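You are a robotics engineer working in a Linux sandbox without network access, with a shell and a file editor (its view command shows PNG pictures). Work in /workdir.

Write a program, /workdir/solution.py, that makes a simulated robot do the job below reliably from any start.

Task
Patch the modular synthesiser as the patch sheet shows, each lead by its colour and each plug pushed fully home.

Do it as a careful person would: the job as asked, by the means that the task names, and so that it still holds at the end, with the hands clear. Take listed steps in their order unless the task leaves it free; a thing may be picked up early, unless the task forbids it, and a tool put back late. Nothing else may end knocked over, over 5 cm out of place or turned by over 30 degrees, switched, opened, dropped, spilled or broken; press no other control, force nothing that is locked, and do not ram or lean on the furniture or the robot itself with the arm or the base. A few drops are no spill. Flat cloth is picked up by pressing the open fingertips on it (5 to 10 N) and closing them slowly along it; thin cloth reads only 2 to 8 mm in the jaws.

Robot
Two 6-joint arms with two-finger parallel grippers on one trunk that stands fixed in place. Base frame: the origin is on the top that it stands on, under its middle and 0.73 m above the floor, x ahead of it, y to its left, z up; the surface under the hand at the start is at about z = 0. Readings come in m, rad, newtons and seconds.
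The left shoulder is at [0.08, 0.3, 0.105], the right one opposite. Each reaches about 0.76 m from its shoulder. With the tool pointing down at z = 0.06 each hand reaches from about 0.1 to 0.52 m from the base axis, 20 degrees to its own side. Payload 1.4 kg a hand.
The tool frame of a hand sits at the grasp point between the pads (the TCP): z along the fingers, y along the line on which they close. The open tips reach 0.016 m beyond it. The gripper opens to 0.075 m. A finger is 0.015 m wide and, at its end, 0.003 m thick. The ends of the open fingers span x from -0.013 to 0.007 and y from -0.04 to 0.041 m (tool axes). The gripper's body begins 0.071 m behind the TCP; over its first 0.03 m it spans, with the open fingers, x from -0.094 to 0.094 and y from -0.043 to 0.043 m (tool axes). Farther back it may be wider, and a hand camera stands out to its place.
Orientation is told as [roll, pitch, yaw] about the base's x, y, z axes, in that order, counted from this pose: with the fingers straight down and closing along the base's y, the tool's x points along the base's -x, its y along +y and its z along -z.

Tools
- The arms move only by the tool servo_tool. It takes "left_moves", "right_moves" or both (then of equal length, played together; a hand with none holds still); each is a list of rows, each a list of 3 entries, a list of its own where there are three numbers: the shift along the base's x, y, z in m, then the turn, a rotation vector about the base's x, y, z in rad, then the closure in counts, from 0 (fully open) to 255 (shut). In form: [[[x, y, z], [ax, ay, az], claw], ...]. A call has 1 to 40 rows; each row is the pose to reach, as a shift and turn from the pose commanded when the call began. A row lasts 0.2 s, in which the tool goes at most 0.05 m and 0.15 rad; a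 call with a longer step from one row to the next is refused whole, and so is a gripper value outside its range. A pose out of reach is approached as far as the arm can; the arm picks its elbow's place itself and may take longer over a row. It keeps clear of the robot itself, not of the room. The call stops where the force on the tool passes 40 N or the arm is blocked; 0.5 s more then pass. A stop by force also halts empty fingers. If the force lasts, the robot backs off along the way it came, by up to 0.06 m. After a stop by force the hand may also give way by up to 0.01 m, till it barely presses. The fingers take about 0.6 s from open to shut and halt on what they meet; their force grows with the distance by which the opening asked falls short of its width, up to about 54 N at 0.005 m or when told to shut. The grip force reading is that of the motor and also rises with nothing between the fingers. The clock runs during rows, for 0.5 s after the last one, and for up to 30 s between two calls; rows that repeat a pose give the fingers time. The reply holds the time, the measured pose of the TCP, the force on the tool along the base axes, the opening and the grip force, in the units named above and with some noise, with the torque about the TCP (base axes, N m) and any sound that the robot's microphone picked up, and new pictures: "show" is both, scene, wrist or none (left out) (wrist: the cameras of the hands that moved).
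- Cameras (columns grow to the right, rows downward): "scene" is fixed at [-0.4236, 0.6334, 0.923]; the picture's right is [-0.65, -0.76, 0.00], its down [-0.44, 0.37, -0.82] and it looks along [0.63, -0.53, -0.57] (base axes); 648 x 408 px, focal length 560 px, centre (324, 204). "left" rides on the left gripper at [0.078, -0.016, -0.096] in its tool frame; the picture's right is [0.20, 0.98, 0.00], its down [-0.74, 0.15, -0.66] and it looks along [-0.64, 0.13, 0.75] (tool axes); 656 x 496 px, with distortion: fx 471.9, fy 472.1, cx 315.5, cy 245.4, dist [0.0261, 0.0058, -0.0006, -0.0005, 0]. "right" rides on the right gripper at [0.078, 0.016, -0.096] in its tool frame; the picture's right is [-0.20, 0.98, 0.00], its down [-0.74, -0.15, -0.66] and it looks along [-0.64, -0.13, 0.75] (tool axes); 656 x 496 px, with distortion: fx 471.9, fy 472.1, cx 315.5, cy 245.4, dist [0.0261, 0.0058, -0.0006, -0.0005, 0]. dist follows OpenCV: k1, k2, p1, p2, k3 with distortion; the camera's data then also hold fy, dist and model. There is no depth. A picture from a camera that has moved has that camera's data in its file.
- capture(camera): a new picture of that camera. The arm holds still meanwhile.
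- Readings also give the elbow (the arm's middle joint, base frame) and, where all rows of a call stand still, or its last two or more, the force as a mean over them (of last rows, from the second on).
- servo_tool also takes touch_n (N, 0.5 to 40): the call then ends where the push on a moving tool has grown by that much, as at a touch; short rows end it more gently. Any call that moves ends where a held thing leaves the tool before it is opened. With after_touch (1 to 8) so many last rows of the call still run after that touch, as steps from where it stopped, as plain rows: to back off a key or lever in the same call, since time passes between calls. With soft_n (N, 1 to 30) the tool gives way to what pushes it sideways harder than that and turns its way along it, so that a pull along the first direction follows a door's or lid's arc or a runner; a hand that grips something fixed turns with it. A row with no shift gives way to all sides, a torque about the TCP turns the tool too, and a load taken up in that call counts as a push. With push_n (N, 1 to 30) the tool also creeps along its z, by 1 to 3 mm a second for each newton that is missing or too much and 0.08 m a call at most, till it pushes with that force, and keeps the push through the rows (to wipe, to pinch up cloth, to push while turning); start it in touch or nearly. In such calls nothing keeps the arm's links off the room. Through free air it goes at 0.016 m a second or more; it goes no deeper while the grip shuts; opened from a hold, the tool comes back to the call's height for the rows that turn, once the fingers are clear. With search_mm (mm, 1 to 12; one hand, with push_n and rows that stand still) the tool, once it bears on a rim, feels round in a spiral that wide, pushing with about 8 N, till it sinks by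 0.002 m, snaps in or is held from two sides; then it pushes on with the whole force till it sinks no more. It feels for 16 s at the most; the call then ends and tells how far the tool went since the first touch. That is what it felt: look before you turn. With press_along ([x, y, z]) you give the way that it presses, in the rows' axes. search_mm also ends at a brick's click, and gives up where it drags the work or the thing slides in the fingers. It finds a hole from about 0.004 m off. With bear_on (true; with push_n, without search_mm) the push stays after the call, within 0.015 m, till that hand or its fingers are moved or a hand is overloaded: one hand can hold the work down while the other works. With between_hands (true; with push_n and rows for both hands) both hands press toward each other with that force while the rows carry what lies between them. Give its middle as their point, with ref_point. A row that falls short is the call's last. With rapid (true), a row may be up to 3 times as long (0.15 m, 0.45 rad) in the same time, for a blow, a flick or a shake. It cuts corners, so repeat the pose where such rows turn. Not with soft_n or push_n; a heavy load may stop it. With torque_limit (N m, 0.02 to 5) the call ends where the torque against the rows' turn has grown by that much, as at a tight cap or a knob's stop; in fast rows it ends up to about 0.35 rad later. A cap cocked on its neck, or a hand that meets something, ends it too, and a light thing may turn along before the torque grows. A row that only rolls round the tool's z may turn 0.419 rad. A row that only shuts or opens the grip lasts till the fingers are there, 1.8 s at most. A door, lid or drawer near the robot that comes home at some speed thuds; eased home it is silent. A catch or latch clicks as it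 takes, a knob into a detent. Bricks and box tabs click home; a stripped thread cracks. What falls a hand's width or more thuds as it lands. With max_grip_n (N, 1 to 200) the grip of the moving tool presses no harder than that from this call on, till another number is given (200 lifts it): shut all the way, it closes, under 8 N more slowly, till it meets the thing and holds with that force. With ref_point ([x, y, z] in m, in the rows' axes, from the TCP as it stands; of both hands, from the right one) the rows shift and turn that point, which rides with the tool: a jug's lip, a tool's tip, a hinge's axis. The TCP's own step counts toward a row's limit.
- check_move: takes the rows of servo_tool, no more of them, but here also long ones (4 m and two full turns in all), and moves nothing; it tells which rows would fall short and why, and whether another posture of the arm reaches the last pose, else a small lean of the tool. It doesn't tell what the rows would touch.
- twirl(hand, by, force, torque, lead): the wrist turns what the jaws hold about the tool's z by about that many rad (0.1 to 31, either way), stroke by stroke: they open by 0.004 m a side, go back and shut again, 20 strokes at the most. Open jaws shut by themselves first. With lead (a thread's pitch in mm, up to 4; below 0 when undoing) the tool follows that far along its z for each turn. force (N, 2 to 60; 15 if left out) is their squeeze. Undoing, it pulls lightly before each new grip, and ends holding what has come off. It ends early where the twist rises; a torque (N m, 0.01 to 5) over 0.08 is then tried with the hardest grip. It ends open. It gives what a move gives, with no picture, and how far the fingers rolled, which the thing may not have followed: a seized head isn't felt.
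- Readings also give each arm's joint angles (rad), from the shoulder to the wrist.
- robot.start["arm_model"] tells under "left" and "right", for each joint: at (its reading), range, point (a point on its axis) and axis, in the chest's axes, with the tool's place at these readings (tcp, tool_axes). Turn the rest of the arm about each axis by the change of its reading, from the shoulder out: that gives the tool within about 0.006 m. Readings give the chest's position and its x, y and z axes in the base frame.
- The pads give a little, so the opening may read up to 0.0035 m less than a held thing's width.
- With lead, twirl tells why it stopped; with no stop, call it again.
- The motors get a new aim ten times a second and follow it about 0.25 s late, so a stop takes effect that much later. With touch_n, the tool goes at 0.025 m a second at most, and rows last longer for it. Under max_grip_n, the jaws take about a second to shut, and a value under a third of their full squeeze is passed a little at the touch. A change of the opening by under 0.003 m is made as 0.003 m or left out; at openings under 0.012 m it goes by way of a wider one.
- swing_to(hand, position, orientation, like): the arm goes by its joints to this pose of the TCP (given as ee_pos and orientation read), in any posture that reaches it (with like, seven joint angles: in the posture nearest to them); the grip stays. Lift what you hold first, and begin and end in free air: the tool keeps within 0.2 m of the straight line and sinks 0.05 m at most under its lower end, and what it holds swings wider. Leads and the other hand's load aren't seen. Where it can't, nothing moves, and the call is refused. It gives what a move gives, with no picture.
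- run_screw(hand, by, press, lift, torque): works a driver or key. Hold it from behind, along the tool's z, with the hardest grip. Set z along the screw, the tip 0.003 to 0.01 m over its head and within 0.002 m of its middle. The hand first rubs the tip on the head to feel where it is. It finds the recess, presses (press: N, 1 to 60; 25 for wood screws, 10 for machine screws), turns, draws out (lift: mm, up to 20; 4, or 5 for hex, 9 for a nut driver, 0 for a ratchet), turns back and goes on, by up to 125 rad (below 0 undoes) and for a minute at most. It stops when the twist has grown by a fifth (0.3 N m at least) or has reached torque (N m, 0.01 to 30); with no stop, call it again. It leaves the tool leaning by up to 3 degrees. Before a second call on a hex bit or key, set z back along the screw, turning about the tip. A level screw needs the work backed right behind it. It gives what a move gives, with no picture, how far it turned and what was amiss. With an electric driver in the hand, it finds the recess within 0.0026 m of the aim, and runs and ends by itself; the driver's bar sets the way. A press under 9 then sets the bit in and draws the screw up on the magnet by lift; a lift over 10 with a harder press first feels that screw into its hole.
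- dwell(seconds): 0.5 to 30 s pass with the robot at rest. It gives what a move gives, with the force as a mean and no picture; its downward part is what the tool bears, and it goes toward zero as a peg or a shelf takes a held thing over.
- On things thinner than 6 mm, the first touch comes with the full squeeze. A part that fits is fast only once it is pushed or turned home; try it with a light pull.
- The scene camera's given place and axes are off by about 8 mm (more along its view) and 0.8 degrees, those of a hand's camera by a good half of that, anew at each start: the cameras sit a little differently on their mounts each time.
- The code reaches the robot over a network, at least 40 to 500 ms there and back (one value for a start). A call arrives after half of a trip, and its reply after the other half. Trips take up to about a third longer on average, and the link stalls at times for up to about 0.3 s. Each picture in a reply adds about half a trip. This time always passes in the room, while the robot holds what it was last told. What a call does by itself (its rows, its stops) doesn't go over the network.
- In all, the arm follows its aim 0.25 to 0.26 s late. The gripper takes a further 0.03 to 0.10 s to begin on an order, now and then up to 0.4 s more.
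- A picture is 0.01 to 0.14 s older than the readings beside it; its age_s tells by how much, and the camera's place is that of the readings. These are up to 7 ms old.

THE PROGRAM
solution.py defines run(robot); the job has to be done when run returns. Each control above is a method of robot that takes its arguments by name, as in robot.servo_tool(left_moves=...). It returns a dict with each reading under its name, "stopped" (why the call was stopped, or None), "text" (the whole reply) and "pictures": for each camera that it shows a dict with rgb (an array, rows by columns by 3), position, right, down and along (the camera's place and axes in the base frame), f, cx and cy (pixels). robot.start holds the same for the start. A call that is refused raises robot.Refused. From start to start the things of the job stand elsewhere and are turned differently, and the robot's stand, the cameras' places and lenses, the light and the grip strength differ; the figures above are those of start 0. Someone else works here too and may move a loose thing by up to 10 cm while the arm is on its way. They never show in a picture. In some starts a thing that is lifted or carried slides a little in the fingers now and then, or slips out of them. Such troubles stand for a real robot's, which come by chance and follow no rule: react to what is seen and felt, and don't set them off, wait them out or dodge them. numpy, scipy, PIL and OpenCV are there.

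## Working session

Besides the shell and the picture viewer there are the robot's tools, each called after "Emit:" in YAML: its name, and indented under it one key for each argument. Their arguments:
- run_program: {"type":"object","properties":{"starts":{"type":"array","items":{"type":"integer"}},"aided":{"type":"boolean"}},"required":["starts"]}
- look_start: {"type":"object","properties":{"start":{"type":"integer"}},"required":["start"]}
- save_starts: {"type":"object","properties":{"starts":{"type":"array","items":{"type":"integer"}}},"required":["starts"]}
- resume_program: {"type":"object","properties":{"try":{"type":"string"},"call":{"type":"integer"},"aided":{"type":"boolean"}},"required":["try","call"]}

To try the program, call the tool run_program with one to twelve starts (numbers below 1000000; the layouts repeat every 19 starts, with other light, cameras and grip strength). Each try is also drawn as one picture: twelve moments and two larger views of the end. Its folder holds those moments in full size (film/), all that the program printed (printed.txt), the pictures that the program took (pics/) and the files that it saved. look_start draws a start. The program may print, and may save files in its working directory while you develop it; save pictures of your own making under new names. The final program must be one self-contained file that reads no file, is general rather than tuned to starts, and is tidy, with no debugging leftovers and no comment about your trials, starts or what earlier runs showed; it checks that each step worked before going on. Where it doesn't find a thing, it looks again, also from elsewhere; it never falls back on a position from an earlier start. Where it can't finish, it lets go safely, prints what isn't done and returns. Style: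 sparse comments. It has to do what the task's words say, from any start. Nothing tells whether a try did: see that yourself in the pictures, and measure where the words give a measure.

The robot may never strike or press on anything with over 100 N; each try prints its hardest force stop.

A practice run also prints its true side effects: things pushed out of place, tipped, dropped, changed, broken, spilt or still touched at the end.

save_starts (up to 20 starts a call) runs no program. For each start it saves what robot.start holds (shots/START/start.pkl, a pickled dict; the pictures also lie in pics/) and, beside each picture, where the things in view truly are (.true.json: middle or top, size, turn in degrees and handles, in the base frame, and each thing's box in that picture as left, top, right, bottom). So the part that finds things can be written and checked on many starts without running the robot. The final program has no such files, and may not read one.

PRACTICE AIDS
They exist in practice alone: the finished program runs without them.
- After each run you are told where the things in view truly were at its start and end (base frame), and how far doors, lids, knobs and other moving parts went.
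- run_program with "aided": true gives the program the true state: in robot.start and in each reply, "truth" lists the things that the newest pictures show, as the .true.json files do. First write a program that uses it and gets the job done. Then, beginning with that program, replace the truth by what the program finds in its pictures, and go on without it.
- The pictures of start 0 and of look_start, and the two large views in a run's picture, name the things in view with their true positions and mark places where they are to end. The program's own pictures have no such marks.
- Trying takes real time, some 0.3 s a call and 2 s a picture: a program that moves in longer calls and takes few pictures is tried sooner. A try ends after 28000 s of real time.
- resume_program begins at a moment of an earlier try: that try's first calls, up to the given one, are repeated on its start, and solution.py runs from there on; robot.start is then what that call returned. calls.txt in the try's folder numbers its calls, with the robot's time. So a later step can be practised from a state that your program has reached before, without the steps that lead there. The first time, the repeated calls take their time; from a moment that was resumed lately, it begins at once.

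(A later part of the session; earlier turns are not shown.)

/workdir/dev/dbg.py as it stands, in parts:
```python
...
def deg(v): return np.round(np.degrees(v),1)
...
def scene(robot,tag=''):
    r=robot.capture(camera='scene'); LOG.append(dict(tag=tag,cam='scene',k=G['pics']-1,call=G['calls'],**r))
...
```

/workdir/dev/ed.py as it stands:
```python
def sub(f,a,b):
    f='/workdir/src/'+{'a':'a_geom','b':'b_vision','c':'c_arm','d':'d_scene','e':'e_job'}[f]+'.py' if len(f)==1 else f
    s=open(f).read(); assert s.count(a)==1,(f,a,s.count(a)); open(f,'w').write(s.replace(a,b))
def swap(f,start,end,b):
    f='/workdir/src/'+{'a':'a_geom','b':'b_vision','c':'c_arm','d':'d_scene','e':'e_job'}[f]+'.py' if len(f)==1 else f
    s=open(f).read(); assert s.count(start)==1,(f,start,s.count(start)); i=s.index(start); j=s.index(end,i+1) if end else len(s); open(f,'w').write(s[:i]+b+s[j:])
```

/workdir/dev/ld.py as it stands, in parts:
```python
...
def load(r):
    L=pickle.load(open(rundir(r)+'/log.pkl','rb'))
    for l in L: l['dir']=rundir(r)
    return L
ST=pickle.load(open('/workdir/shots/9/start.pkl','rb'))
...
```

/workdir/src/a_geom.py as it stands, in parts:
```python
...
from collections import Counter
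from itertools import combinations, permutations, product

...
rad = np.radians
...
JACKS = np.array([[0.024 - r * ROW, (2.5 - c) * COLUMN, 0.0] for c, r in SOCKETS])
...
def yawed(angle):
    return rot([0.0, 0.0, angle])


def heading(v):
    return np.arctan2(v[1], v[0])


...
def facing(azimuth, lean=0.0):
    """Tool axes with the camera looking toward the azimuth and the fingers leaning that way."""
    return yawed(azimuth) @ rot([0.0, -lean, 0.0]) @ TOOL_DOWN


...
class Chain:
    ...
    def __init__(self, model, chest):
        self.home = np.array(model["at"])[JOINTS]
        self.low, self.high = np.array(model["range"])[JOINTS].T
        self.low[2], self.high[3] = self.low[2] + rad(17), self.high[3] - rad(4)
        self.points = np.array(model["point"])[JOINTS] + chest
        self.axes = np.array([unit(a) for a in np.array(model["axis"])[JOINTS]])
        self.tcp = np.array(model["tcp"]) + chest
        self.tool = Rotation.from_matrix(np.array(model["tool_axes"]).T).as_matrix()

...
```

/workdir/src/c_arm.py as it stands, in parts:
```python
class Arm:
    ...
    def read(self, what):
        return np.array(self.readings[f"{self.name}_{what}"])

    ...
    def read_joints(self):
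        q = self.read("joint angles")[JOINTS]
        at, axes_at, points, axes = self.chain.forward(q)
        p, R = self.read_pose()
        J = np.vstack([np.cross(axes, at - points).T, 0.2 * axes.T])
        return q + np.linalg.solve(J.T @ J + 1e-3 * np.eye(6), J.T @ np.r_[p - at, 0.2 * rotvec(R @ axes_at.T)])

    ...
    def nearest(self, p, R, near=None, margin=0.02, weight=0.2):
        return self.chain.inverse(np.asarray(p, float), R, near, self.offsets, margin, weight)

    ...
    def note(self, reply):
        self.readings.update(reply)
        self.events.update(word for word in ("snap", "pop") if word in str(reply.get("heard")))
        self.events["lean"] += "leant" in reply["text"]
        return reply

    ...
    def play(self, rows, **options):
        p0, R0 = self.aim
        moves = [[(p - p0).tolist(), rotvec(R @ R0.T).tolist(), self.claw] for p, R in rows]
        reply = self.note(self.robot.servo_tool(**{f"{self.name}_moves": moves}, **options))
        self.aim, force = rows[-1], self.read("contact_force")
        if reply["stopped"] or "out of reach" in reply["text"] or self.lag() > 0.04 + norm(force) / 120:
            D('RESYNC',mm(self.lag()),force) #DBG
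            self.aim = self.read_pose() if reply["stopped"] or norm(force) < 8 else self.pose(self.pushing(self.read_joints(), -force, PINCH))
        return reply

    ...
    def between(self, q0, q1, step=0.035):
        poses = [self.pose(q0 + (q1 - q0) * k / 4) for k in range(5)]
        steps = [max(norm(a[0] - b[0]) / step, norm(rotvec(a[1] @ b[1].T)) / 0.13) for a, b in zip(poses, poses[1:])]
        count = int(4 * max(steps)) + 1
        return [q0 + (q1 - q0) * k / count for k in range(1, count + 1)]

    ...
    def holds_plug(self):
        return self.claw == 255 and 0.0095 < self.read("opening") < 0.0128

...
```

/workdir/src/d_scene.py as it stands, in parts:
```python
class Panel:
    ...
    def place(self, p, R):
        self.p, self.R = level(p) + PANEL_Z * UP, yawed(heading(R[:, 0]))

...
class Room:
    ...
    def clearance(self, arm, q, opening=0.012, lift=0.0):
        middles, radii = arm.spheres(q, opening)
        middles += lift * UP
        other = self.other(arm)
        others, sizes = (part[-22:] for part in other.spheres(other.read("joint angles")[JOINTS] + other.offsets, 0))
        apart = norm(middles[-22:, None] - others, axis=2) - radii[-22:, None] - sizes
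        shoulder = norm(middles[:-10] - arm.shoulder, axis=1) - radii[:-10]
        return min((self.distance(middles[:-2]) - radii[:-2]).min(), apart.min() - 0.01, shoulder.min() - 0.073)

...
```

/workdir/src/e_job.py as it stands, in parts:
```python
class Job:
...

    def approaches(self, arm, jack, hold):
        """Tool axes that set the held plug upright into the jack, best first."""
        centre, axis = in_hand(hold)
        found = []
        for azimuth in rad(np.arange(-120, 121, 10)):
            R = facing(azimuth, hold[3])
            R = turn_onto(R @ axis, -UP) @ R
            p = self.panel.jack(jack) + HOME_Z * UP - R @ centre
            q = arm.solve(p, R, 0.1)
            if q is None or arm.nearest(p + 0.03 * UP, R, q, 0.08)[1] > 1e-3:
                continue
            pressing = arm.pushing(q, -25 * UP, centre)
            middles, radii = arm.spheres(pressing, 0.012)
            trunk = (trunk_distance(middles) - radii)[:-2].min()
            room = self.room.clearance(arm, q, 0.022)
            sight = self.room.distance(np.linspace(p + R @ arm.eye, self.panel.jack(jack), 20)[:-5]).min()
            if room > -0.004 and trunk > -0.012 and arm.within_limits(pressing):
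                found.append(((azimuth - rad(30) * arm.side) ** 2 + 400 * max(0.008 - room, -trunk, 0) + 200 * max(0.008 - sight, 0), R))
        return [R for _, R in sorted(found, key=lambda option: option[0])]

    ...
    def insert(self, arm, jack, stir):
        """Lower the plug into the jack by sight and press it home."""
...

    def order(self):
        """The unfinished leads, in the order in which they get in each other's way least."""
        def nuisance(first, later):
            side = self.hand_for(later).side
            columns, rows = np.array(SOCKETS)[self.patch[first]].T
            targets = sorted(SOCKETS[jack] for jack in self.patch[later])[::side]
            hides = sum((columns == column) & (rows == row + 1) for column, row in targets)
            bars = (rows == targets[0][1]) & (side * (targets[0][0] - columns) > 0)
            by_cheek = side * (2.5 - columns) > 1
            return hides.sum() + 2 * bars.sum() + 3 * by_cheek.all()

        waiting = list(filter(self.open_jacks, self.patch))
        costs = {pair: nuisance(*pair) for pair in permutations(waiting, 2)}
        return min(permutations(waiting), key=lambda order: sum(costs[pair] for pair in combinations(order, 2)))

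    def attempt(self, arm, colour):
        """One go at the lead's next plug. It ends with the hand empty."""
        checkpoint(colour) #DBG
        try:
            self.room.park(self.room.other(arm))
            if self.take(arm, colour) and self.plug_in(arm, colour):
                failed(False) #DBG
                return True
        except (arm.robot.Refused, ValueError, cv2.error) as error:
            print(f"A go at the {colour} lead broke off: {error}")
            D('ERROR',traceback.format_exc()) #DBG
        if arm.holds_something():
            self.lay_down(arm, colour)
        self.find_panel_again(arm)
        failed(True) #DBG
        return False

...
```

```bash
cd /workdir && cat dev/dbg.py dev/mk.sh dev/s.py dev/r.sh dev/lm.py dev/ld.py dev/ed.py dev/t51.py dev/mv.py; ls; ls tries 2>/dev/null | tail -20
```

```text
import pickle, sys, glob, time, traceback
np.set_printoptions(precision=4,suppress=True,linewidth=200)
LOG=[];MOV=[];NOTES=[];G=dict(calls=0,pics=0,job=None,t=0)
class Counting:
    def __init__(s,r): s.r=r; s.start=r.start; s.Refused=r.Refused
    def __getattr__(s,n):
        f=getattr(s.r,n)
        def g(*a,**k):
            r=f(*a,**k);G['calls']+=1;G['pics']+=len(r.get('pictures') or {});G['t']=r.get('t',G['t'])
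            odd=[l for l in r['text'].split('\n') if l and not l.startswith(('left_','right_','chest','head ','t:','left j','right j','stops so','hardest press'))]
            ss=[l for l in r['text'].split('\n') if l.startswith('hardest press')]
            if ss and ss!=G.get('ss'): G['ss']=ss;odd+=ss
            if n!='capture' and (odd or r['stopped']): D('said',r['stopped'] or '',[o[:150] for o in odd if not r['stopped'] or r['stopped'] not in o])
            return r
        return g
def fmt(x):
    if isinstance(x,(float,np.floating)): return f'{x:.4g}'
    return str(x)
def D(*a): NOTES.append(f"[{len(LOG)} c{G['calls']} t{G['t']:.0f}] "+' '.join(fmt(x) for x in a))
def mm(v): return np.round(np.asarray(v)*1000,1)
def deg(v): return np.round(np.degrees(v),1)
_look=Arm.look
def look(self,tag=None):
    v=_look(self);f=sys._getframe(1)
    while f.f_code.co_name in('look_at',): f=f.f_back
    rd={k:x for k,x in self.readings.items() if k not in('pictures','text')}
    pic=self.readings['pictures'][self.name]
    rd['pictures']={self.name:{k:x for k,x in pic.items() if k!='rgb'}}
    LOG.append(dict(tag=tag or f.f_code.co_name,cam=self.name,vp=v.p,vR=v.R,gains=self.gains,pose=self.pose(),k=G['pics']-1,call=G['calls'],**rd))
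    return v
Arm.look=look
def scene(robot,tag=''):
    r=robot.capture(camera='scene'); LOG.append(dict(tag=tag,cam='scene',k=G['pics']-1,call=G['calls'],**r))
_send=Arm.send
def send(self,path,claw=None,**o):
    q0=self.joints();a0=self.aimed_joints();r=_send(self,path,claw,**o)
    MOV.append(dict(arm=self.name,q0=q0,a0=a0,a=self.aimed_joints(),rows=len(path),opt=o,n=len(LOG),call=G['calls'],q=self.joints(),F=self.read('contact_force'),ok=r,by=sys._getframe(1).f_code.co_name,by2=sys._getframe(2).f_code.co_name));return r
Arm.send=send
def state(a,tag=''):
    p,R=a.pose(); D(tag,f"p={mm(p)} z={R[:,2].round(2)} F={a.read('contact_force')} open={a.read('opening')} gf={a.read('gripper_force')}")
def truth(a,c,both=False):
    for t in a.readings.get('truth') or []:
        if t['name']==c+' patch plug' and (both or norm(np.array(t['centre'])-a.pose()[0])<0.05): D('      true',t['centre'],t['yaw'],t['tilt'],t['foot_top_z'])
def true_slant(a,c):
    p,R=a.pose();T=[t for t in a.readings.get('truth') or [] if t['name']==c+' patch plug' and norm(t['centre']-p)<0.05]
    if not T: return ''
    t=min(T,key=lambda t:norm(t['centre']-p));al=np.arange(0,120.,0.5);tilt=np.degrees(np.arccos(-(R[2,0]*np.sin(rad(al))+R[2,2]*np.cos(rad(al)))));k=tilt.argmin()
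    return f"true {al[k+abs(tilt[k:]-t['tilt']).argmin()]}"
def checkpoint(tag=''):
    G['colour']=tag
    j=G['job'];rb=j.arms[0].robot;rd=j.arms[0].readings;pics=rd['pictures']
    for a in j.arms:a.robot=None
    rd['pictures']={};si=j.panel.sightings;j.panel.sightings=[];ce=j.panel.cells;j.panel.cells=None
    pickle.dump(j,open(f"ck{G['calls']}.pkl",'wb'));D('CHECKPOINT',G['calls'],tag)
    for a in j.arms:a.robot=rb
    rd['pictures']=pics;j.panel.sightings=si;j.panel.cells=ce
def restore(robot,run,call):
    class U(pickle.Unpickler):
        def find_class(s,m,n): return globals()[n] if n in('Job','Arm','Chain','Panel','Room') else super().find_class(m,n)
    j=U(open(glob.glob(f'/workdir/runs/{run}*/ck{call}.pkl')[0],'rb')).load()
    j.arms[0].readings.update(robot.start);j.panel.cells=Panel().cells
    for a in j.arms:a.robot=robot
    G['job']=j;G['calls']=call;return j
G.update(fails=0,maxfails=8,t0=time.time())
def failed(f):
    G['fails']+=f;D('FAIL' if f else 'OK','real',time.time()-G['t0'],'cpu',time.process_time())
    if G['fails']>=G['maxfails']: raise StopIteration
def dump():
    for l in LOG: l['total']=G['pics']
    pickle.dump(LOG,open('log.pkl','wb'));pickle.dump(MOV,open('mov.pkl','wb'));open('notes.txt','w').write('\n'.join(NOTES)+'\n')
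import types
_m=sys.modules['sol']=types.ModuleType('sol')
for _c in(Job,Arm,Chain,Panel,Room): _c.__module__='sol';setattr(_m,_c.__name__,_c)
_init=Job.__init__
def init(self,robot): G['job']=self;_init(self,robot)
Job.__init__=init
main=run
def run(robot):
    try: main(Counting(robot))
    except StopIteration: print("gave up",G["job"].room.seated)
    except Exception: D(traceback.format_exc());print(traceback.format_exc()[-900:])
    finally: dump()
cd /workdir; cat src/*.py dev/dbg.py "$@" > solution.py
import sys,glob,re
# one line for each attempt
for pat in sys.argv[1:]:
  for d in sorted(glob.glob(f'/workdir/runs/{pat}*')):
    txt=open(d+'/notes.txt').read();print('==',d.split('/')[-1],*[l.strip() for l in open(d+'/printed.txt') if 'seated;' in l or 'Error' in l or 'broke' in l])
    for part in txt.split('CHECKPOINT')[1:]:
        ls=part.split('\n');o=ls[0].split()[:2];o.append('p'+re.findall(r'\[(\d+) c',part)[0] if re.findall(r'\[(\d+) c',part) else '')
        for l in ls[1:]:
            if '] ' not in l: continue
            b=l.split('] ',1)[1].strip();w=b.split()
            if not w: continue
            n=lambda:[float(x) for x in re.findall(r'-?\d+\.?\d*(?:e-?\d+)?',b.replace('float64',''))]
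            if w[0]=='find': o.append('f')
            elif w[0]=='hover': o.append(f'H{n()[1]:.0f}'+('-none' if b.endswith('None') else f'/{n()[0]:.0f}'))
            elif w[0]=='gripped': o.append('g%.1f'%(1000*n()[-2]))
            elif w[0]=='hold': v=n();o.append(f'({v[0]:.0f},{v[2]:.0f},{v[3]:.0f}°'+(f' t{v[-1]:.0f}' if 'true' in b else '')+(f' s{v[5]:.0f}' if v[5]<29 else '')+')')
            elif w[0]=='wipe': o.append('W' if 'None' not in b and 'False' not in b else 'W-nofind')
            elif w[0]=='insert': o.append(f'I{w[2]}az{n()[1]:.0f}')
            elif w[0]=='off': o.append(f'v{n()[2]:.0f}' if 'DOWN' in b else '.')
            elif w[0]=='press': o=[x for x in o if not (x[0]=='P' and x is o[-1])]+(['P'+w[1]] if o[-1]!='snap' else [])
            elif w[0]=='low': o.append('l' if 'None' not in b else 'l?')
            elif w[0]=='landed': o.append('@%.1f'%(n()[0]**2+n()[1]**2)**.5)
            elif w[0]=='refind': o.append('R?' if 'None' in b else 'R%.0f'%(n()[0]**2+n()[1]**2)**.5)
            elif w[0]=='said': o.append('snap' if 'snap' in b else '<'+' '.join(re.findall(r'pop|thud|leant|\d+ N|blocked|out of reach|left the tool|force on|click|crack',b) or [b[5:50]])+'>')
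            elif w[0] in('true','pinch-plug','wiped','tip'): pass
            else: o.append(w[0]+(w[1] if w[0]=='lost' else ''))
        s=re.sub(r'( f){4,}',lambda m:f' f{len(m[0])//2}',' '.join(o).replace(' .','.').replace('out of reach','oor').replace('RESYNC','RS').replace(' inspect',' i'))
        import os
        if not os.environ.get('F') or not s.endswith('OK') or '<' in s or s.count('az')>1: print(s)
sh /workdir/dev/n.sh $1 | awk -F'[][ ]' -v a=$2 -v b=$3 '$2>=a && $2<=b' | sed 's/ t[0-9]*\]/]/' | cut -c1-${C:-125}
exec(open('/workdir/dev/ld.py').read())
A=sys.argv[1:];cols=int(A.pop()) if len(A)%2 else 4;ims=[];tags=[]
for r,sel in zip(A[::2],A[1::2]):
    L=load(r)
    idx=[i for i,l in enumerate(L) if l['tag'].split(' ')[0] in sel.split(',')] if sel[0].isalpha() else [i for i in eval('np.r_['+sel+']') if i<len(L)]
    ims+=[bgr(L[i]) if L[i]['cam']=='scene' else flip(bgr(L[i])) for i in idx];tags+=[f"{i} {L[i]['cam']} {L[i]['tag']}" for i in idx]
mont(ims,'/workdir/pics/z.png',cols,min(656,1600//cols),tags)
def D(*a): print(*a)
mm=lambda v:np.round(np.asarray(v)*1000,1);deg=lambda v:np.round(np.degrees(v),1)
import glob as _g
for _f in sorted(_g.glob('/workdir/src/*.py')): exec(compile(open(_f).read(),_f,'exec'))
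import pickle,sys,time,glob,re;sys.path.insert(0,'/workdir/dev');from mont import mont
np.set_printoptions(precision=4,suppress=True,linewidth=200)
def rundir(r): return glob.glob(f'/workdir/runs/{r}')[0] if glob.glob(f'/workdir/runs/{r}') else glob.glob(f'/workdir/runs/{r}*')[0]
def load(r):
    L=pickle.load(open(rundir(r)+'/log.pkl','rb'))
    for l in L: l['dir']=rundir(r)
    return L
ST=pickle.load(open('/workdir/shots/9/start.pkl','rb'))
def pic(l):
    p=l['pictures'][l['cam']]
    if 'rgb' not in p: p=dict(p,rgb=cv2.imread(sorted(glob.glob(l['dir']+'/pics/*.png'),key=lambda f:int(re.findall(r'(\d+)_\w+.png',f)[0]))[l['k']-l['total']])[...,::-1].copy())
    return p
def armof(l):
    rd=dict(ST);rd['arm_model']=l.get('arm_model',rd['arm_model']);a=Arm(None,l['cam'],rd);rd.update(l);p,R=l['pose']
    q=a.read_joints();a.offsets=a.chain.inverse(p,R,q,0,-1)[0]-q;a.eye=R.T@(l['vp']-p);a.eye_axes=R.T@l['vR'];a.gains=l['gains'];return a
def vw(l): return armof(l).view(pic(l))
def bgr(l): return np.ascontiguousarray(pic(l)['rgb'][...,::-1])
def flip(im): return np.ascontiguousarray(im[::-1,::-1])
def draw_plug(im,o,ce,ax,col=(255,255,0)):
    uv,d,seen=o.band(ce,ax,0.5,1);ok=o.view.inside(uv)
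    im[uv[ok,1],uv[ok,0]]=(0,0,255);im[uv[seen,1],uv[seen,0]]=col
    cv2.circle(im,tuple(o.view.pixels(ce+PIN_END*ax).round().astype(int)),1,col,-1)
def ckpt(run,call):
    class U(pickle.Unpickler):
        def find_class(s,m,n): return globals()[n] if n in('Job','Arm','Chain','Panel','Room') else super().find_class(m,n)
    j=U(open(rundir(run)+f'/ck{call}.pkl','rb')).load();j.panel.cells=Panel().cells;return j
def sub(f,a,b):
    f='/workdir/src/'+{'a':'a_geom','b':'b_vision','c':'c_arm','d':'d_scene','e':'e_job'}[f]+'.py' if len(f)==1 else f
    s=open(f).read(); assert s.count(a)==1,(f,a,s.count(a)); open(f,'w').write(s.replace(a,b))
def swap(f,start,end,b):
    f='/workdir/src/'+{'a':'a_geom','b':'b_vision','c':'c_arm','d':'d_scene','e':'e_job'}[f]+'.py' if len(f)==1 else f
    s=open(f).read(); assert s.count(start)==1,(f,start,s.count(start)); i=s.index(start); j=s.index(end,i+1) if end else len(s); open(f,'w').write(s[:i]+b+s[j:])
exec(open('/workdir/dev/ld.py').read())
import json
class Rb: pass
def plugs(T):
    P={}
    for t in T:
        if 'plug' in t['name'] and all(norm(np.subtract(t['centre'],c[0]))>0.01 for c in P.get(t['name'].split()[0],[])): P.setdefault(t['name'].split()[0],[]).append((np.array(t['centre']),t['yaw']))
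    return P
for r in sorted(glob.glob('/workdir/runs/028*')):
    r=r.split('/')[-1];L=load(r);c=min(int(re.findall(r'ck(\d+)',f)[0]) for f in glob.glob(rundir(r)+'/ck*'));o=ckpt(r,c)
    rb=Rb();rb.start=ST;j=Job(rb);j.panel.place(o.panel.p,o.panel.R);j.room.sheet=o.room.sheet;j.room.board=o.room.board;j.patch=o.patch;j.last_seen=o.last_seen
    j.arms[0].readings.update({k:v for k,v in o.arms[0].readings.items() if k!='pictures'})
    for a,b in zip(j.arms,o.arms): a.offsets=b.offsets
    V=[vw(l) for l in L if l['tag']=='find_leads'];j.room.find_table(V);out=[]
    for col in j.order():
        P=[]
        for v in V[::-1]:
            for pl in j.spot(v,col)[0]:
                if all(norm(pl[0]-x[0])>0.025 for x in P): P.append(pl)
        G_=[j.grasp(j.hand_for(col),pl,0.028) for pl in P]
        out.append(col[0]+':'+' '.join(f"{pl[0][0]*1e3:.0f}="+(f"{deg(g[1]):.0f}/{g[0]:.1f}" if g else 'NO') for pl,g in zip(P,G_)))
    print(r[9:],*out)
for s in range(19):
    T=[t for f in glob.glob(f'/workdir/shots/{s}/pics/*.true.json') for t in (lambda d:d if isinstance(d,list) else d['things'])(json.load(open(f)))]
    P=plugs(T);print(s,*[f"{c[0]}{sorted(int(p[0][0]*1e3) for p in P.get(c,[]))}" for c in('yellow','purple')],end='; ')
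exec(open('/workdir/dev/ld.py').read())
M=pickle.load(open(rundir(sys.argv[1])+'/mov.pkl','rb'));L=load(sys.argv[1]);am=[l for l in L if 'arm_model' in l][0]
C={n:Chain(am['arm_model'][n],np.array(am['chest position'])) for n in('left','right')}
for m in M:
    if m['call'] in eval('np.r_['+sys.argv[2]+']'):
        c=C[m['arm']];p=c.forward(m['q'])[0];print(m['call'],m['by'],m['by2'],m['rows'],'at',mm(p),'aim-at',mm(c.forward(m['a'])[0]-p),deg(m['a']-m['q']),m['F'])
dev
pics
runs
shots
solution.py
src
src_old
start0
```

```bash
cd /workdir && python3 dev/s.py 029 | cut -c1-200
```

```text
== 029_start27 8 seated; 8 fails
45 red p21 f H76/2 l g10.6 (-0,19,73° t74) W (-5,23,34° t32) I0az30.... @1.0 v-5 P21 snap OK
82 red p32 f H60/0 l l l l g10.6 (-0,14,70° t56) W (-5,18,35° t34) I5az30.... @1.4 v-4 P15 snap OK
125 green p46 f H76/1 l g10.6 (-1,18,70° t76) W (-5,21,35° t34) I6az30.... @0.1 v-4 P15 snap OK
161 green p57 f f H84/3 l l l l l? g10.6 (10,15,65° t70) W (-1,24,26° t26) I14az11....... @0.4 v-4 P15 snap OK
214 yellow p75 f H60/3 retreat R1 FAIL
224 yellow p78 f H68/5 l l l l l? g0.0 R2 FAIL
248 yellow p85 f H76/4 l l l g0.0 R2 FAIL
267 yellow p92 R1 FAIL
271 yellow p93 f H76/4 l l g10.6 (1,21,78° t76) W (-3,25,30° t30 s28) I7az-9..... @0.1 v-4 P15 snap OK
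312 yellow p106 f f H68/1 H60/0 H76/3 l l l l l? g10.6 (4,22,69° t68) W (-1,26,26° t26) I3az10....... @0.3 v-4 v-9 P15 snap OK
371 blue p127 f H68/1 l g10.6 (1,19,61° t68) W (-4,24,30° t29) I10az-29... @0.4 v-4 P15 snap OK
405 blue p137 f f H76/2 l g10.6 (1,12,63° t60) W (-7,20,38° t37) I8az-30.... @0.2 v-5 P15 snap OK
441 purple p149 f f H76/3 l? g0.0 R4 FAIL
457 purple p154 f H76/2 H84/4 H68/3 R3 FAIL
467 purple p159 f H76/2 H76-none R1 FAIL
475 purple p163 H84/6 l? g0.0 R0 FAIL
== 029_start29 5 seated; 8 fails
47 red p22 f H68-none R1 FAIL
53 red p25 f H68/3 l g10.8 (3,18,62° t70) W (-2,24,29° t28) I0az30.... @0.2 v-4 P15 snap OK
89 red p36 f H68/1 l g10.6 (2,16,64° t58) W (-4,20,32° t29) I5az30.... @0.4 v-5 P21 snap OK
124 green p47 f H68/1 l g10.6 (1,16,61° t70) W (-4,23,32° t29) I6az29..... @0.9 v-4 P28 pull pull pull pull (-3,21,32° t29) I6az9..... stir... @0.2 v-4 P21 snap OK
197 green p70 f R1 FAIL
201 green p72 f R0 FAIL
205 green p74 f R0 FAIL
209 green p76 unplug g10.6 <pop> pull (-2,16,30° t28) I6az29...... @0.4 v-3 v-8 P15 snap OK
263 green p86 f f H84/2 l g10.6 (2,9,60° t66) W (-8,16,42° t42) W (-8,15,39° t38) I14az9...... @0.9 v-3 v-9 P15 snap OK
312 yellow p103 f H60/2 l g9.6 (-4,22,61° t60) W (-4,21,36° t36) laid R2 FAIL
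338 yellow p110 f H32/0 l l g10.8 (-1,16,45° t44) W (-5,18,26° t24) I7az1..... @0.4 v-5 P21 snap OK
380 yellow p123 f4 H84/11 retreat R1 FAIL
395 yellow p129 f H68/9 l? g0.0 R1 FAIL
408 yellow p133 f H92/14 l g9.7 laid R0 FAIL
== 029_start34 5 seated; 8 fails
61 red p28 f12 R0 FAIL
81 red p38 f12 R0 FAIL
101 red p48 f12 R0 FAIL
121 red p58 H-120/11 l? g0.0 R1 FAIL
132 red p60 f12 R1 FAIL
152 red p70 f8 R0 FAIL
165 green p76 f H76/1 l g10.6 (-4,17,74° t77) TRAVEL W (-6,18,36° t33 s29) I6az20...... @0.4 v-4 P15 snap OK
205 green p89 f H46/0 l g10.6 (6,10,61° t58) W (-4,18,28° t26) I14az-0.... @0.8 v-5 P15 snap OK
239 yellow p100 f H60/2 retreat R1 FAIL
249 yellow p103 f H76/3 l g10.3 (-1,20,78° t76) W (-4,22,30° t30) I7az-10..... @0.9 v-4 P15 snap OK
287 yellow p115 f H60/1 H76/1 l g10.6 (0,16,59° t61) W (-4,21,30° t30) I3az-10.... @0.1 v-4 P15 snap OK
323 blue p127 f H60/0 l g10.6 (-0,17,62° t61) W (-5,22,29° t28) I10az-30.... @0.2 v-6 P15 snap OK
359 blue p138 f H60/1 l g20.9 R1 FAIL
== 029_start40 8 seated; 8 fails
45 red p21 f H60/0 l g10.5 (0,16,62° t60) W (-4,20,30° t28) I0az30.... @1.7 v-5 P15 snap OK
81 red p32 f H60/0 l l l l g10.9 (0,14,65° t56) W (-6,18,35° t36) I5az20... @0.6 v-4 P15 snap OK
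122 green p45 f H60/1 l g10.9 (-1,18,64° t60) W (-4,21,30° t31) I6az20... @0.1 v-4 P15 snap OK
156 green p55 f H60/0 l? g10.9 (-1,10,58° t76) W (-8,19,41° t42 s29) laid R2 FAIL
180 green p62 f H76/6 <oor> RS <oor> RS l <oor> RS l <oor> RS l <oor> RS l l? g9.9 (17,19,88° t80) <left the tool> RS TRAVEL W-nofind R0 W (-12,16,112° s18) R1 FAIL
213 green p73 f H60/1 l g10.9 (1,13,67° t65) W <left the tool> RS (-17,2,47° s18) R0 FAIL
233 green p80 f H60/1 l g10.9 (0,15,66° t64) W (-6,19,34° t34) I14az-10.... @0.2 v-4 P15 snap OK
267 yellow p90 <oor> RS TRAVEL f H84/5 l g10.5 (-1,19,86° t86) <oor> RS TRAVEL <oor leant 31 N> RS TRAVEL W-nofind R? R? R? R? R? laid R? R? R? R? R? FAIL
286 yellow p95 f H68/1 l g10.9 (-1,14,56° t57) TRAVEL W (-2,12,29° t30 s26) I7az-30... @0.2 v1 v1.. @0.6 v-4 P15 snap OK
329 yellow p109 f H32/0 l g0.0 R5 FAIL
342 yellow p113 f H76/6 l l l l l? g0.0 R1 FAIL
366 yellow p120 f H-105/9 l g10.9 laid R1 FAIL
382 yellow p124 f H76/2 l l l l l? g10.9 (2,17,78° t78) W (-2,22,30° t30) I3az-10... @1.6 v-3 v-9 P15 snap OK
427 blue p138 f H76/1 l g10.9 (-1,18,73° t77) W (-4,20,32° t32) I10az-29.... @0.9 v-4 P15 snap OK
463 blue p149 f H76/1 l g10.9 (0,13,58° t58) W (-7,22,38° t36) I8az10.... @0.9 v-4 P28 (-5,19,36° t36) I8az30... stir. @1.4 v0 v0... @0.3 v-4 P15 snap OK
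529 purple p172 f H76/6 l g0.0 R5 FAIL
== 029_start41 10 seated; 8 fails
47 red p22 f H76/2 l g10.8 (-1,17,78° t76) W (-5,21,33° t32) I0az30..... @0.4 v-4 P15 snap OK
85 red p34 f H76/1 l g10.8 (-2,10,62° t58) W (-6,14,34° t33) I5az29.... @0.4 v-4 P15 snap OK
119 green p45 f H68/1 l g10.8 (-1,17,60° t68) TRAVEL W (-4,20,31° t30) I6az30.... @0.1 v-4 P15 snap OK
154 green p56 f H46/0 l? g9.9 (-4,18,59° t59) W (-6,21,43° t42) laid R1 FAIL
178 green p63 f5 H68/4 l l l l g10.8 (-4,11,58° t63) W (-7,11,41° t42) I14az10.... @0.4 v1 v1... @0.7 v-4 v-9 P15 snap OK
242 yellow p87 f H60/0 l g10.6 (2,18,60° t60) W (-2,20,25° t26) I7az-19... @0.3 v-3 v-8 P15 snap OK
279 yellow p98 f f H76/2 l l l l l? g9.7 (6,22,62° t67) W <left the tool> RS (-12,-5,39° s19) R1 FAIL
312 yellow p109 f f H84/5 H120/10 l l l l l? g0.0 R0 FAIL
340 yellow p118 f H92/6 l l l l l? g0.0 R1 FAIL
364 yellow p125 f H84/7 l g0.0 R0 FAIL
377 yellow p129 unplug g10.6 <pop> (0,13,28° t28) I7az-30... @1.5 v-4 P15 snap OK
425 yellow p135 f H76/1 l g10.6 (-0,12,91° t90) W <left the tool> RS (-12,-4,36° s18) R0 FAIL
445 yellow p142 f f H68/4 H68/11 l g0.0 R1 FAIL
462 blue p148 f H76/1 l g10.8 (0,19,72° t76) W (-4,21,29° t30) I10az-30.... @0.8 v-3 v-8 P15 snap OK
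500 blue p160 f f H76/1 l g10.8 (-1,14,62° t59) W (-6,17,35° t34) I8az-20... @0.4 v-3 v-9 P15 snap OK
536 purple p172 f H60/1 l g10.8 (1,18,63°) W (-3,22,32°) I4az30.... @0.2 v-4 P15 snap OK
573 purple p183 f H76/1 l g10.6 (-3,15,65° t58) W (-6,18,36° t36) I11az20.... @0.7 v-4 P15 snap OK
607 orange p194 f H68/1 l g10.6 (1,16,60° t69) W (-4,19,27° t27) I13az70..... @0.6 v-4 P15 snap OK
646 orange p206 f f H76/1 H60/0 H84/2 R1 FAIL
```

```bash
cd /workdir && python3 dev/lm.py 029_start34 28,29,30,31,32,33 3
```

```text
(no output)
```

View /workdir/pics/z.png

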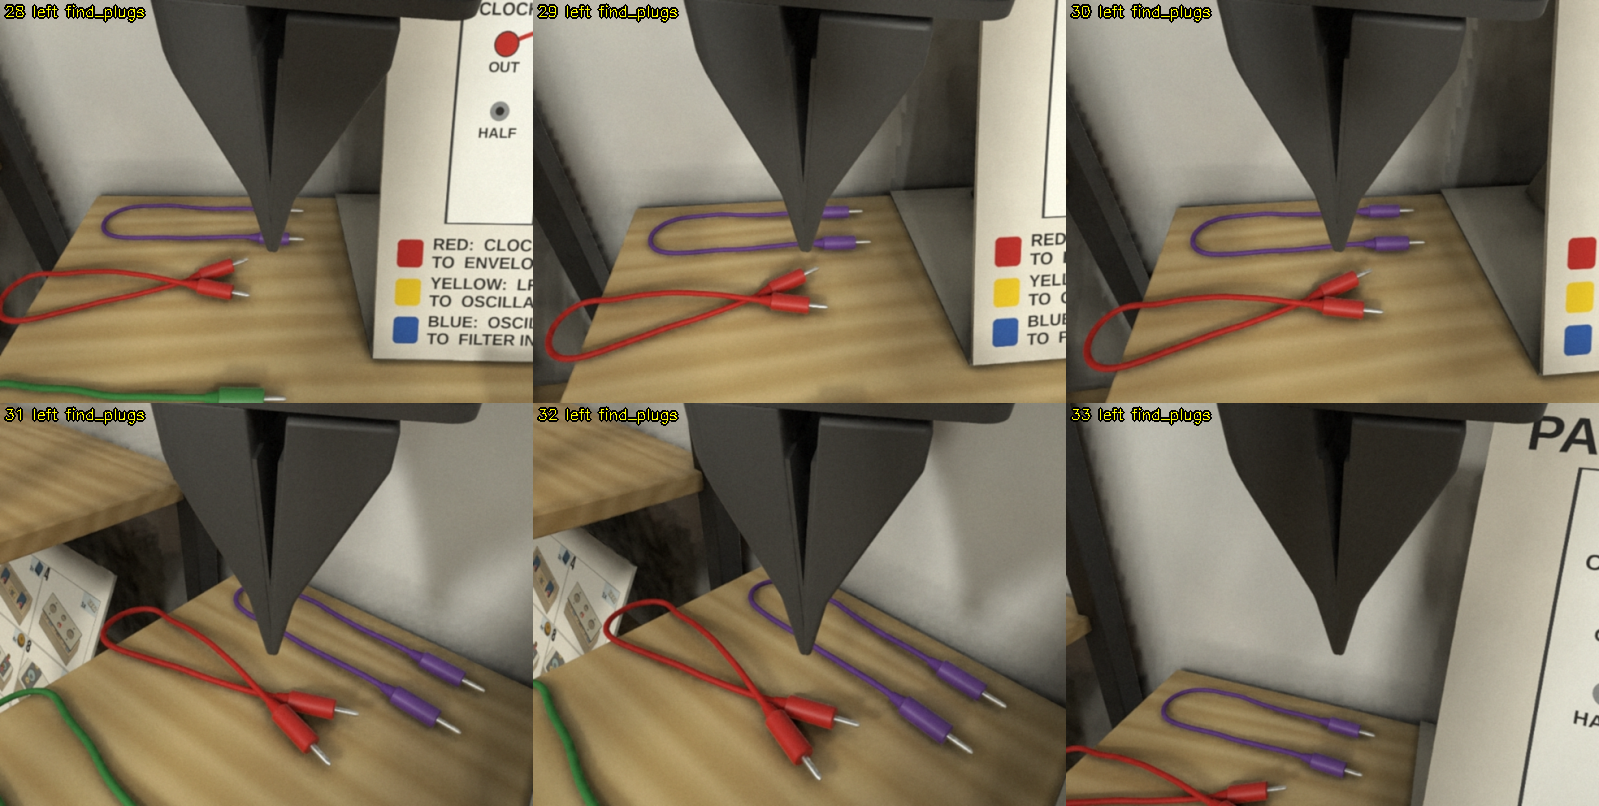

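```bash
cd /workdir && cat dev/t52.py; for i in 29 31 32; do python3 dev/t52.py 029_start34 red $i; done
```

```text
exec(open('/workdir/dev/ld.py').read())
L=load(sys.argv[1]);col=sys.argv[2]
for i in eval('np.r_['+sys.argv[3]+']'):
    l=L[i];v=vw(l);p,R=l['pose'];o=Outline(v,col);P,H=o.plugs(0*v.hand)
    print(i,l['tag'],'tcp',mm(p).round(),R[:,2].round(2),'F',l[l['cam']+'_contact_force'],*[f"| {mm(c).round()} tool {mm((c-p)@R).round()} rise {deg(np.arcsin(a[2])):.0f} {np.round(o.judge(c,a),2)}" for c,a in P],'hints',*[mm(h).round() for h in H])
29 find_plugs tcp [375. 349. 157.] [ 0.16 -0.05 -0.99] F [-3.9, -2.1, -2.6] hints [396. 360.  88.] [391. 257. 112.]
31 find_plugs tcp [420. 341. 112.] [ 0.17  0.07 -0.98] F [-3.5, -0.3, 0.2] hints [422. 336.  64.]
32 find_plugs tcp [444. 331. 101.] [ 0.16  0.08 -0.98] F [-6.8, -0.6, -2.7] hints [434. 332.  54.]
```

```bash
cd /workdir && cat dev/t53.py; cat dev/x32.py | head -30; nproc
```

```text
exec(open('/workdir/dev/ld.py').read())
E=[];tags=[]
for r in sorted(glob.glob(f'/workdir/runs/{sys.argv[1]}*')):
    L=[l for l in load(r.split('/')[-1]) if l['cam']!='scene'];X={'left':[],'right':[]}
    for l in L:
        c=l['cam'];R=Rotation.from_euler('xyz',l[c+'_orientation']).as_matrix()@TOOL_DOWN;l['e']=R.T@(np.array(l['pictures'][c]['position'])-l[c+'_ee_pos']);X[c].append(l['e']);l['R']=R
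    for l in L: E.append((deg(l[l['cam']+'_joint angles'][3]),*mm(l['R']@(l['e']-np.median(X[l['cam']],0)))));tags.append(l['tag'])
    print(mm(np.median(X['left'],0)),end=' ')
E=np.array(E);d=norm(E[:,1:],axis=1);tags=np.array(tags);print(l['pictures'])
for lo,hi in((0,25),(25,32),(32,40),(40,50),(50,65),(65,90),(90,120),(120,180)):
    k=(E[:,0]>=lo)&(E[:,0]<hi)
    if k.any(): print(lo,k.sum(),np.percentile(d[k],[50,90,100]).round(1))
for t in set(tags): k=tags==t;print(t,k.sum(),np.percentile(d[k],[50,90,99,100]).round(1),E[k,3].mean().round(2))
def main(robot):
    j=restore(robot,'029_start27',45);G['colour']='purple';a=j.arms[0]
    M=pickle.load(open('/workdir/runs/029_start27/mov.pkl','rb'))
    for c in (458,460,462,464,470,448):
        m=[m for m in M if m['call']==c][0]
        j.room.travel(a,m['a'],0.06,claw_for(0.028))
        for k in range(4):
            v=a.look();P=Outline(v,'purple').plugs(0*v.hand)[0]
            print(c,a.readings['t'],mm(a.pose()[0]),deg(a.read_joints()[1:4]),a.read('contact_force'),[mm(p).round() for p,_ in P])
            if k==2: a.note(robot.dwell(seconds=2))
2
```

```bash
cd /workdir && cp -r src /tmp/src_029 && cat > /tmp/e1.py <<'EOF'
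exec(open('/workdir/dev/ed.py').read())
sub('a','from itertools import combinations, permutations, product','from itertools import product')
sub('a','self.low[2] + rad(17)','self.low[2] + rad(26)')
sub('c','''        self.aim, force = rows[-1], self.read("contact_force")
''','''        if self.read_joints()[2] < rad(50):
            # A nearly straight arm takes longer to come to rest.
            self.note(self.robot.dwell(seconds=1.5))
        self.aim, force = rows[-1], self.read("contact_force")
''')
sub('c','count = int(4 * max(steps)) + 1','count = int(max(4 * max(steps), abs(q1 - q0)[:3].max() / 0.13)) + 1')
sub('c','0.0095 < self.read("opening")','0.0083 < self.read("opening")')
swap('e','    def order(self):','    def attempt(','''    def order(self):
        """The unfinished leads, far rows first and from left to right, so that they get in each other's way least."""
        return sorted(filter(self.open_jacks, self.patch), key=lambda colour: (-JACKS[self.patch[colour], 0].min(), max(self.patch[colour])))

''')
sub('e','''    def approaches(self, arm, jack, hold):
        """Tool axes that set the held plug upright into the jack, best first."""''','''    def approaches(self, arm, jack, hold, outward=rad(30)):
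        """Tool axes that set the held plug upright into the jack, best first; the cable bends toward their azimuth."""''')
sub('e','(azimuth - rad(30) * arm.side) ** 2','(azimuth - outward * arm.side) ** 2')
sub('d','apart.min() - 0.01','apart.min() - 0.035')
EOF
python3 /tmp/e1.py; python3 - <<'EOF'
import json,glob
d=json.load(open(glob.glob('/workdir/shots/2/pics/*scene.true.json')[0]));d=d if isinstance(d,list) else d['things']
for t in d:
    if 'plug' not in t['name'] and 'lead' not in t['name']: print(str(t)[:260])
EOF
```

```text
(no output)
```

```bash
cd /workdir && ls shots/2/pics; head -c 900 shots/2/pics/*scene.true.json; echo; grep -h "\] panel" runs/0{24,25,26,27,28,29}*/notes.txt /dev/null | wc -l; for d in runs/0{2}*; do :; done; for d in runs/02[3-9]*; do s=${d##*start}; echo $((s%19)) $(grep -h "\] panel" $d/notes.txt | head -1 | cut -c12-60); done | sort -n | awk '!s[$1]++'
```

```text
000_left.json
000_left.png
000_left.true.json
000_right.json
000_right.png
000_right.true.json
000_scene.json
000_scene.png
000_scene.true.json
{"time_s": 0.0, "things": [{"name": "red patch lead", "centre": [0.421, 0.352, 0.003], "corners": [[0.401, 0.274, 0.006], [0.443, 0.275, 0.006], [0.437, 0.414, 0.002], [0.401, 0.413, 0.002]], "top_z": 0.006, "box": [194, 208, 243, 225]}, {"name": "red patch plug", "centre": [0.402, 0.251, 0.006], "size": [0.012, 0.012, 0.05], "yaw": -179.0, "tilt": 90, "foot_top_z": [0.0, 0.012], "box": [230, 223, 246, 230]}, {"name": "red patch plug", "centre": [0.444, 0.252, 0.006], "size": [0.012, 0.012, 0.05], "yaw": -179.0, "tilt": 90, "foot_top_z": [0.0, 0.012], "box": [243, 218, 256, 225]}, {"name": "yellow patch lead", "centre": [0.534, -0.461, 0.003], "corners": [[0.531, -0.526, 0.001], [0.563, -0.52, 0.002], [0.541, -0.382, 0.006],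 [0.5, -0.389, 0.006]], "top_z": 0.006, "box": [514, 285, 603, 316]}, {"name": "yellow patch plug", "centre": [0.496, -0.366, 0.006], "size": [0.012, 0.012, 0.05], "y
17
2 ] panel [206.3 -23.9 52. ] -2.3 [-1.7 1. -0.3
3
6 ] panel [355.8 7.6 52. ] -4 [-0.3 0.3 -0.6 -1
8 ] panel [348.4 37.2 52. ] -5.1 [-1.5 0.2 0.6
9 ] panel [297.1 26.7 52. ] 2.5 [ 0.7 -0.1 0.5
10 ] panel [367.8 29.9 52. ] -2.3 [-0.4 0.4 -0.5
11 ] panel [246.1 32.3 52. ] -1.2 [ 0.2 0.4 -0.6
14 ] panel [246.1 -61.2 52. ] 1.4 [-0.7 1.2 -0.5
15 ] panel [222.7 18.4 52. ] -6.4 [-0.1 0.7 -0.2
17 ] panel [297.8 8.2 52. ] -1.2 [-0.2 0.8 -0.4
```

```bash
cd /workdir && cat > dev/t54.py <<'EOF'
exec(open('/workdir/dev/ld.py').read())
class Rb: pass
PATCH=dict(red=[0,5],yellow=[3,7],purple=[4,11],green=[6,14],blue=[8,10],orange=[12,13])
SEQ=eval(sys.argv[1]);out1=rad(float(sys.argv[2]))
for lay,(x,y,yaw) in {2:(206,-24,-2.3),15:(223,18,-6.4),14:(246,-61,1.4),11:(246,32,-1.2),9:(297,27,2.5),8:(348,37,-5.1),10:(368,30,-2.3)}.items():
    rb=Rb();rb.start=ST;j=Job(rb);j.panel.place(np.array([x,y])/1e3,yawed(rad(yaw)));j.room.board=j.panel.p,j.panel.R;j.patch=PATCH
    for a in j.arms:
        q=a.nearest([0.24,a.side*max(0.33,a.side*j.panel.p[1]+0.38),0.16],facing(0,rad(10)))[0];a.readings[a.name+'_joint angles']=np.insert(q,2,0)
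    o=[]
    for k,jack in enumerate(SEQ):
        c=[c for c in PATCH if jack in PATCH[c]][0];a=j.arms[c in('yellow','blue','orange')]
        A=j.approaches(a,jack,np.r_[-0.004,0,0.021,rad(31),0],out1 if k%2==0 else rad(30))
        o.append(f"{jack}:"+(f"{deg(heading(-A[0][:,0]))*a.side:.0f}({len(A)})" if A else 'NO'));j.room.seated[jack]=c
    print(lay,*o)
print(j.room.seated.clear() or j.order())
EOF
python3 dev/t54.py "[0,5,7,3,10,8,6,14,4,11,12,13]" 65; python3 dev/t51.py | cut -c1-150 | head -12
```

```text
2 0:40(17) 5:30(16) 7:30(16) 3:10(13) 10:30(17) 8:30(16) 6:20(13) 14:-10(12) 4:-20(12) 11:-0(10) 12:0(14) 13:-70(10)
15 0:50(18) 5:30(16) 7:30(16) 3:10(14) 10:40(17) 8:20(15) 6:30(15) 14:-0(13) 4:30(16) 11:10(12) 12:-10(12) 13:-60(12)
14 0:40(17) 5:20(15) 7:30(17) 3:20(15) 10:30(17) 8:30(17) 6:20(13) 14:-20(11) 4:20(13) 11:-0(11) 12:40(15) 13:-70(11)
11 0:60(19) 5:30(17) 7:30(16) 3:10(14) 10:30(17) 8:30(16) 6:30(16) 14:10(14) 4:30(16) 11:20(14) 12:30(16) 13:-70(11)
9 0:60(19) 5:30(17) 7:30(16) 3:10(14) 10:30(17) 8:30(16) 6:30(15) 14:10(14) 4:40(17) 11:20(13) 12:40(17) 13:-70(10)
8 0:60(18) 5:30(17) 7:30(16) 3:0(12) 10:40(17) 8:30(16) 6:30(16) 14:10(14) 4:50(18) 11:20(14) 12:40(17) 13:-60(12)
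10 0:60(18) 5:30(16) 7:30(15) 3:0(12) 10:30(17) 8:30(16) 6:30(16) 14:10(14) 4:50(18) 11:20(14) 12:40(17) 13:-70(10)
['red', 'yellow', 'blue', 'green', 'purple', 'orange']
table 1.5 [ 91. 456. 471.]
21 r:397=68/0.7 437=60/0.7 y:547=84/5.9 508=84/5.6 b:420=68/1.1 459=76/1.5 g:363=60/0.7 p:528=76/5.6 495=84/4.0 o:384=60/0.7
table -2.0 [ 91. 456. 477.]
22 r:511=76/1.2 465=60/1.9 y:580=68/2.2 544=60/1.1 b:505=76/1.5 g:417=60/0.7 377=60/0.7 p:588=60/1.9 547=60/1.1 o:403=68/0.7 362=68/0.7
table -1.5 [112. 456. 474.]
25 r:603=60/0.7 557=60/0.7 y:674=84/4.6 636=84/4.8 633=84/5.9 b:590=76/1.9 543=76/1.5 g:519=60/0.7 481=68/0.7 p:686=60/1.4 652=60/0.7 o:517=60/0.4 474
table -0.5 [127. 477. 456.]
28 r:547=60/1.1 509=68/1.0 y:624=60/1.9 585=60/1.1 b:484=76/1.2 528=76/1.6 g:447=46/0.3 409=60/0.4 p:608=84/3.5 557=76/1.9 o:410=60/0.4
table -1.5 [112. 468. 459.]
30 r:419=84/2.0 y:542=68/1.0 505=68/0.7 b:418=76/1.2 g:379=60/0.4 p:544=60/0.4 503=60/0.4 o:367=68/0.7
table 0.5 [109. 459. 468.]
36 r:489=84/2.0 530=84/2.0 y:615=60/0.7 656=60/3.6 b:578=60/1.1 537=60/0.4 g:432=60/0.4 459=76/1.4 p:593=60/0.4 627=68/3.3 o:422=60/0.7 459=60/0.4
```

```bash
cd /workdir && python3 dev/lm.py 029_start27 57,106 029_start29 70,123 029_start40 55,109 029_start41 56,98 029_start34 89,115 029_start41 135,206 4
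```

```text
(no output)
```

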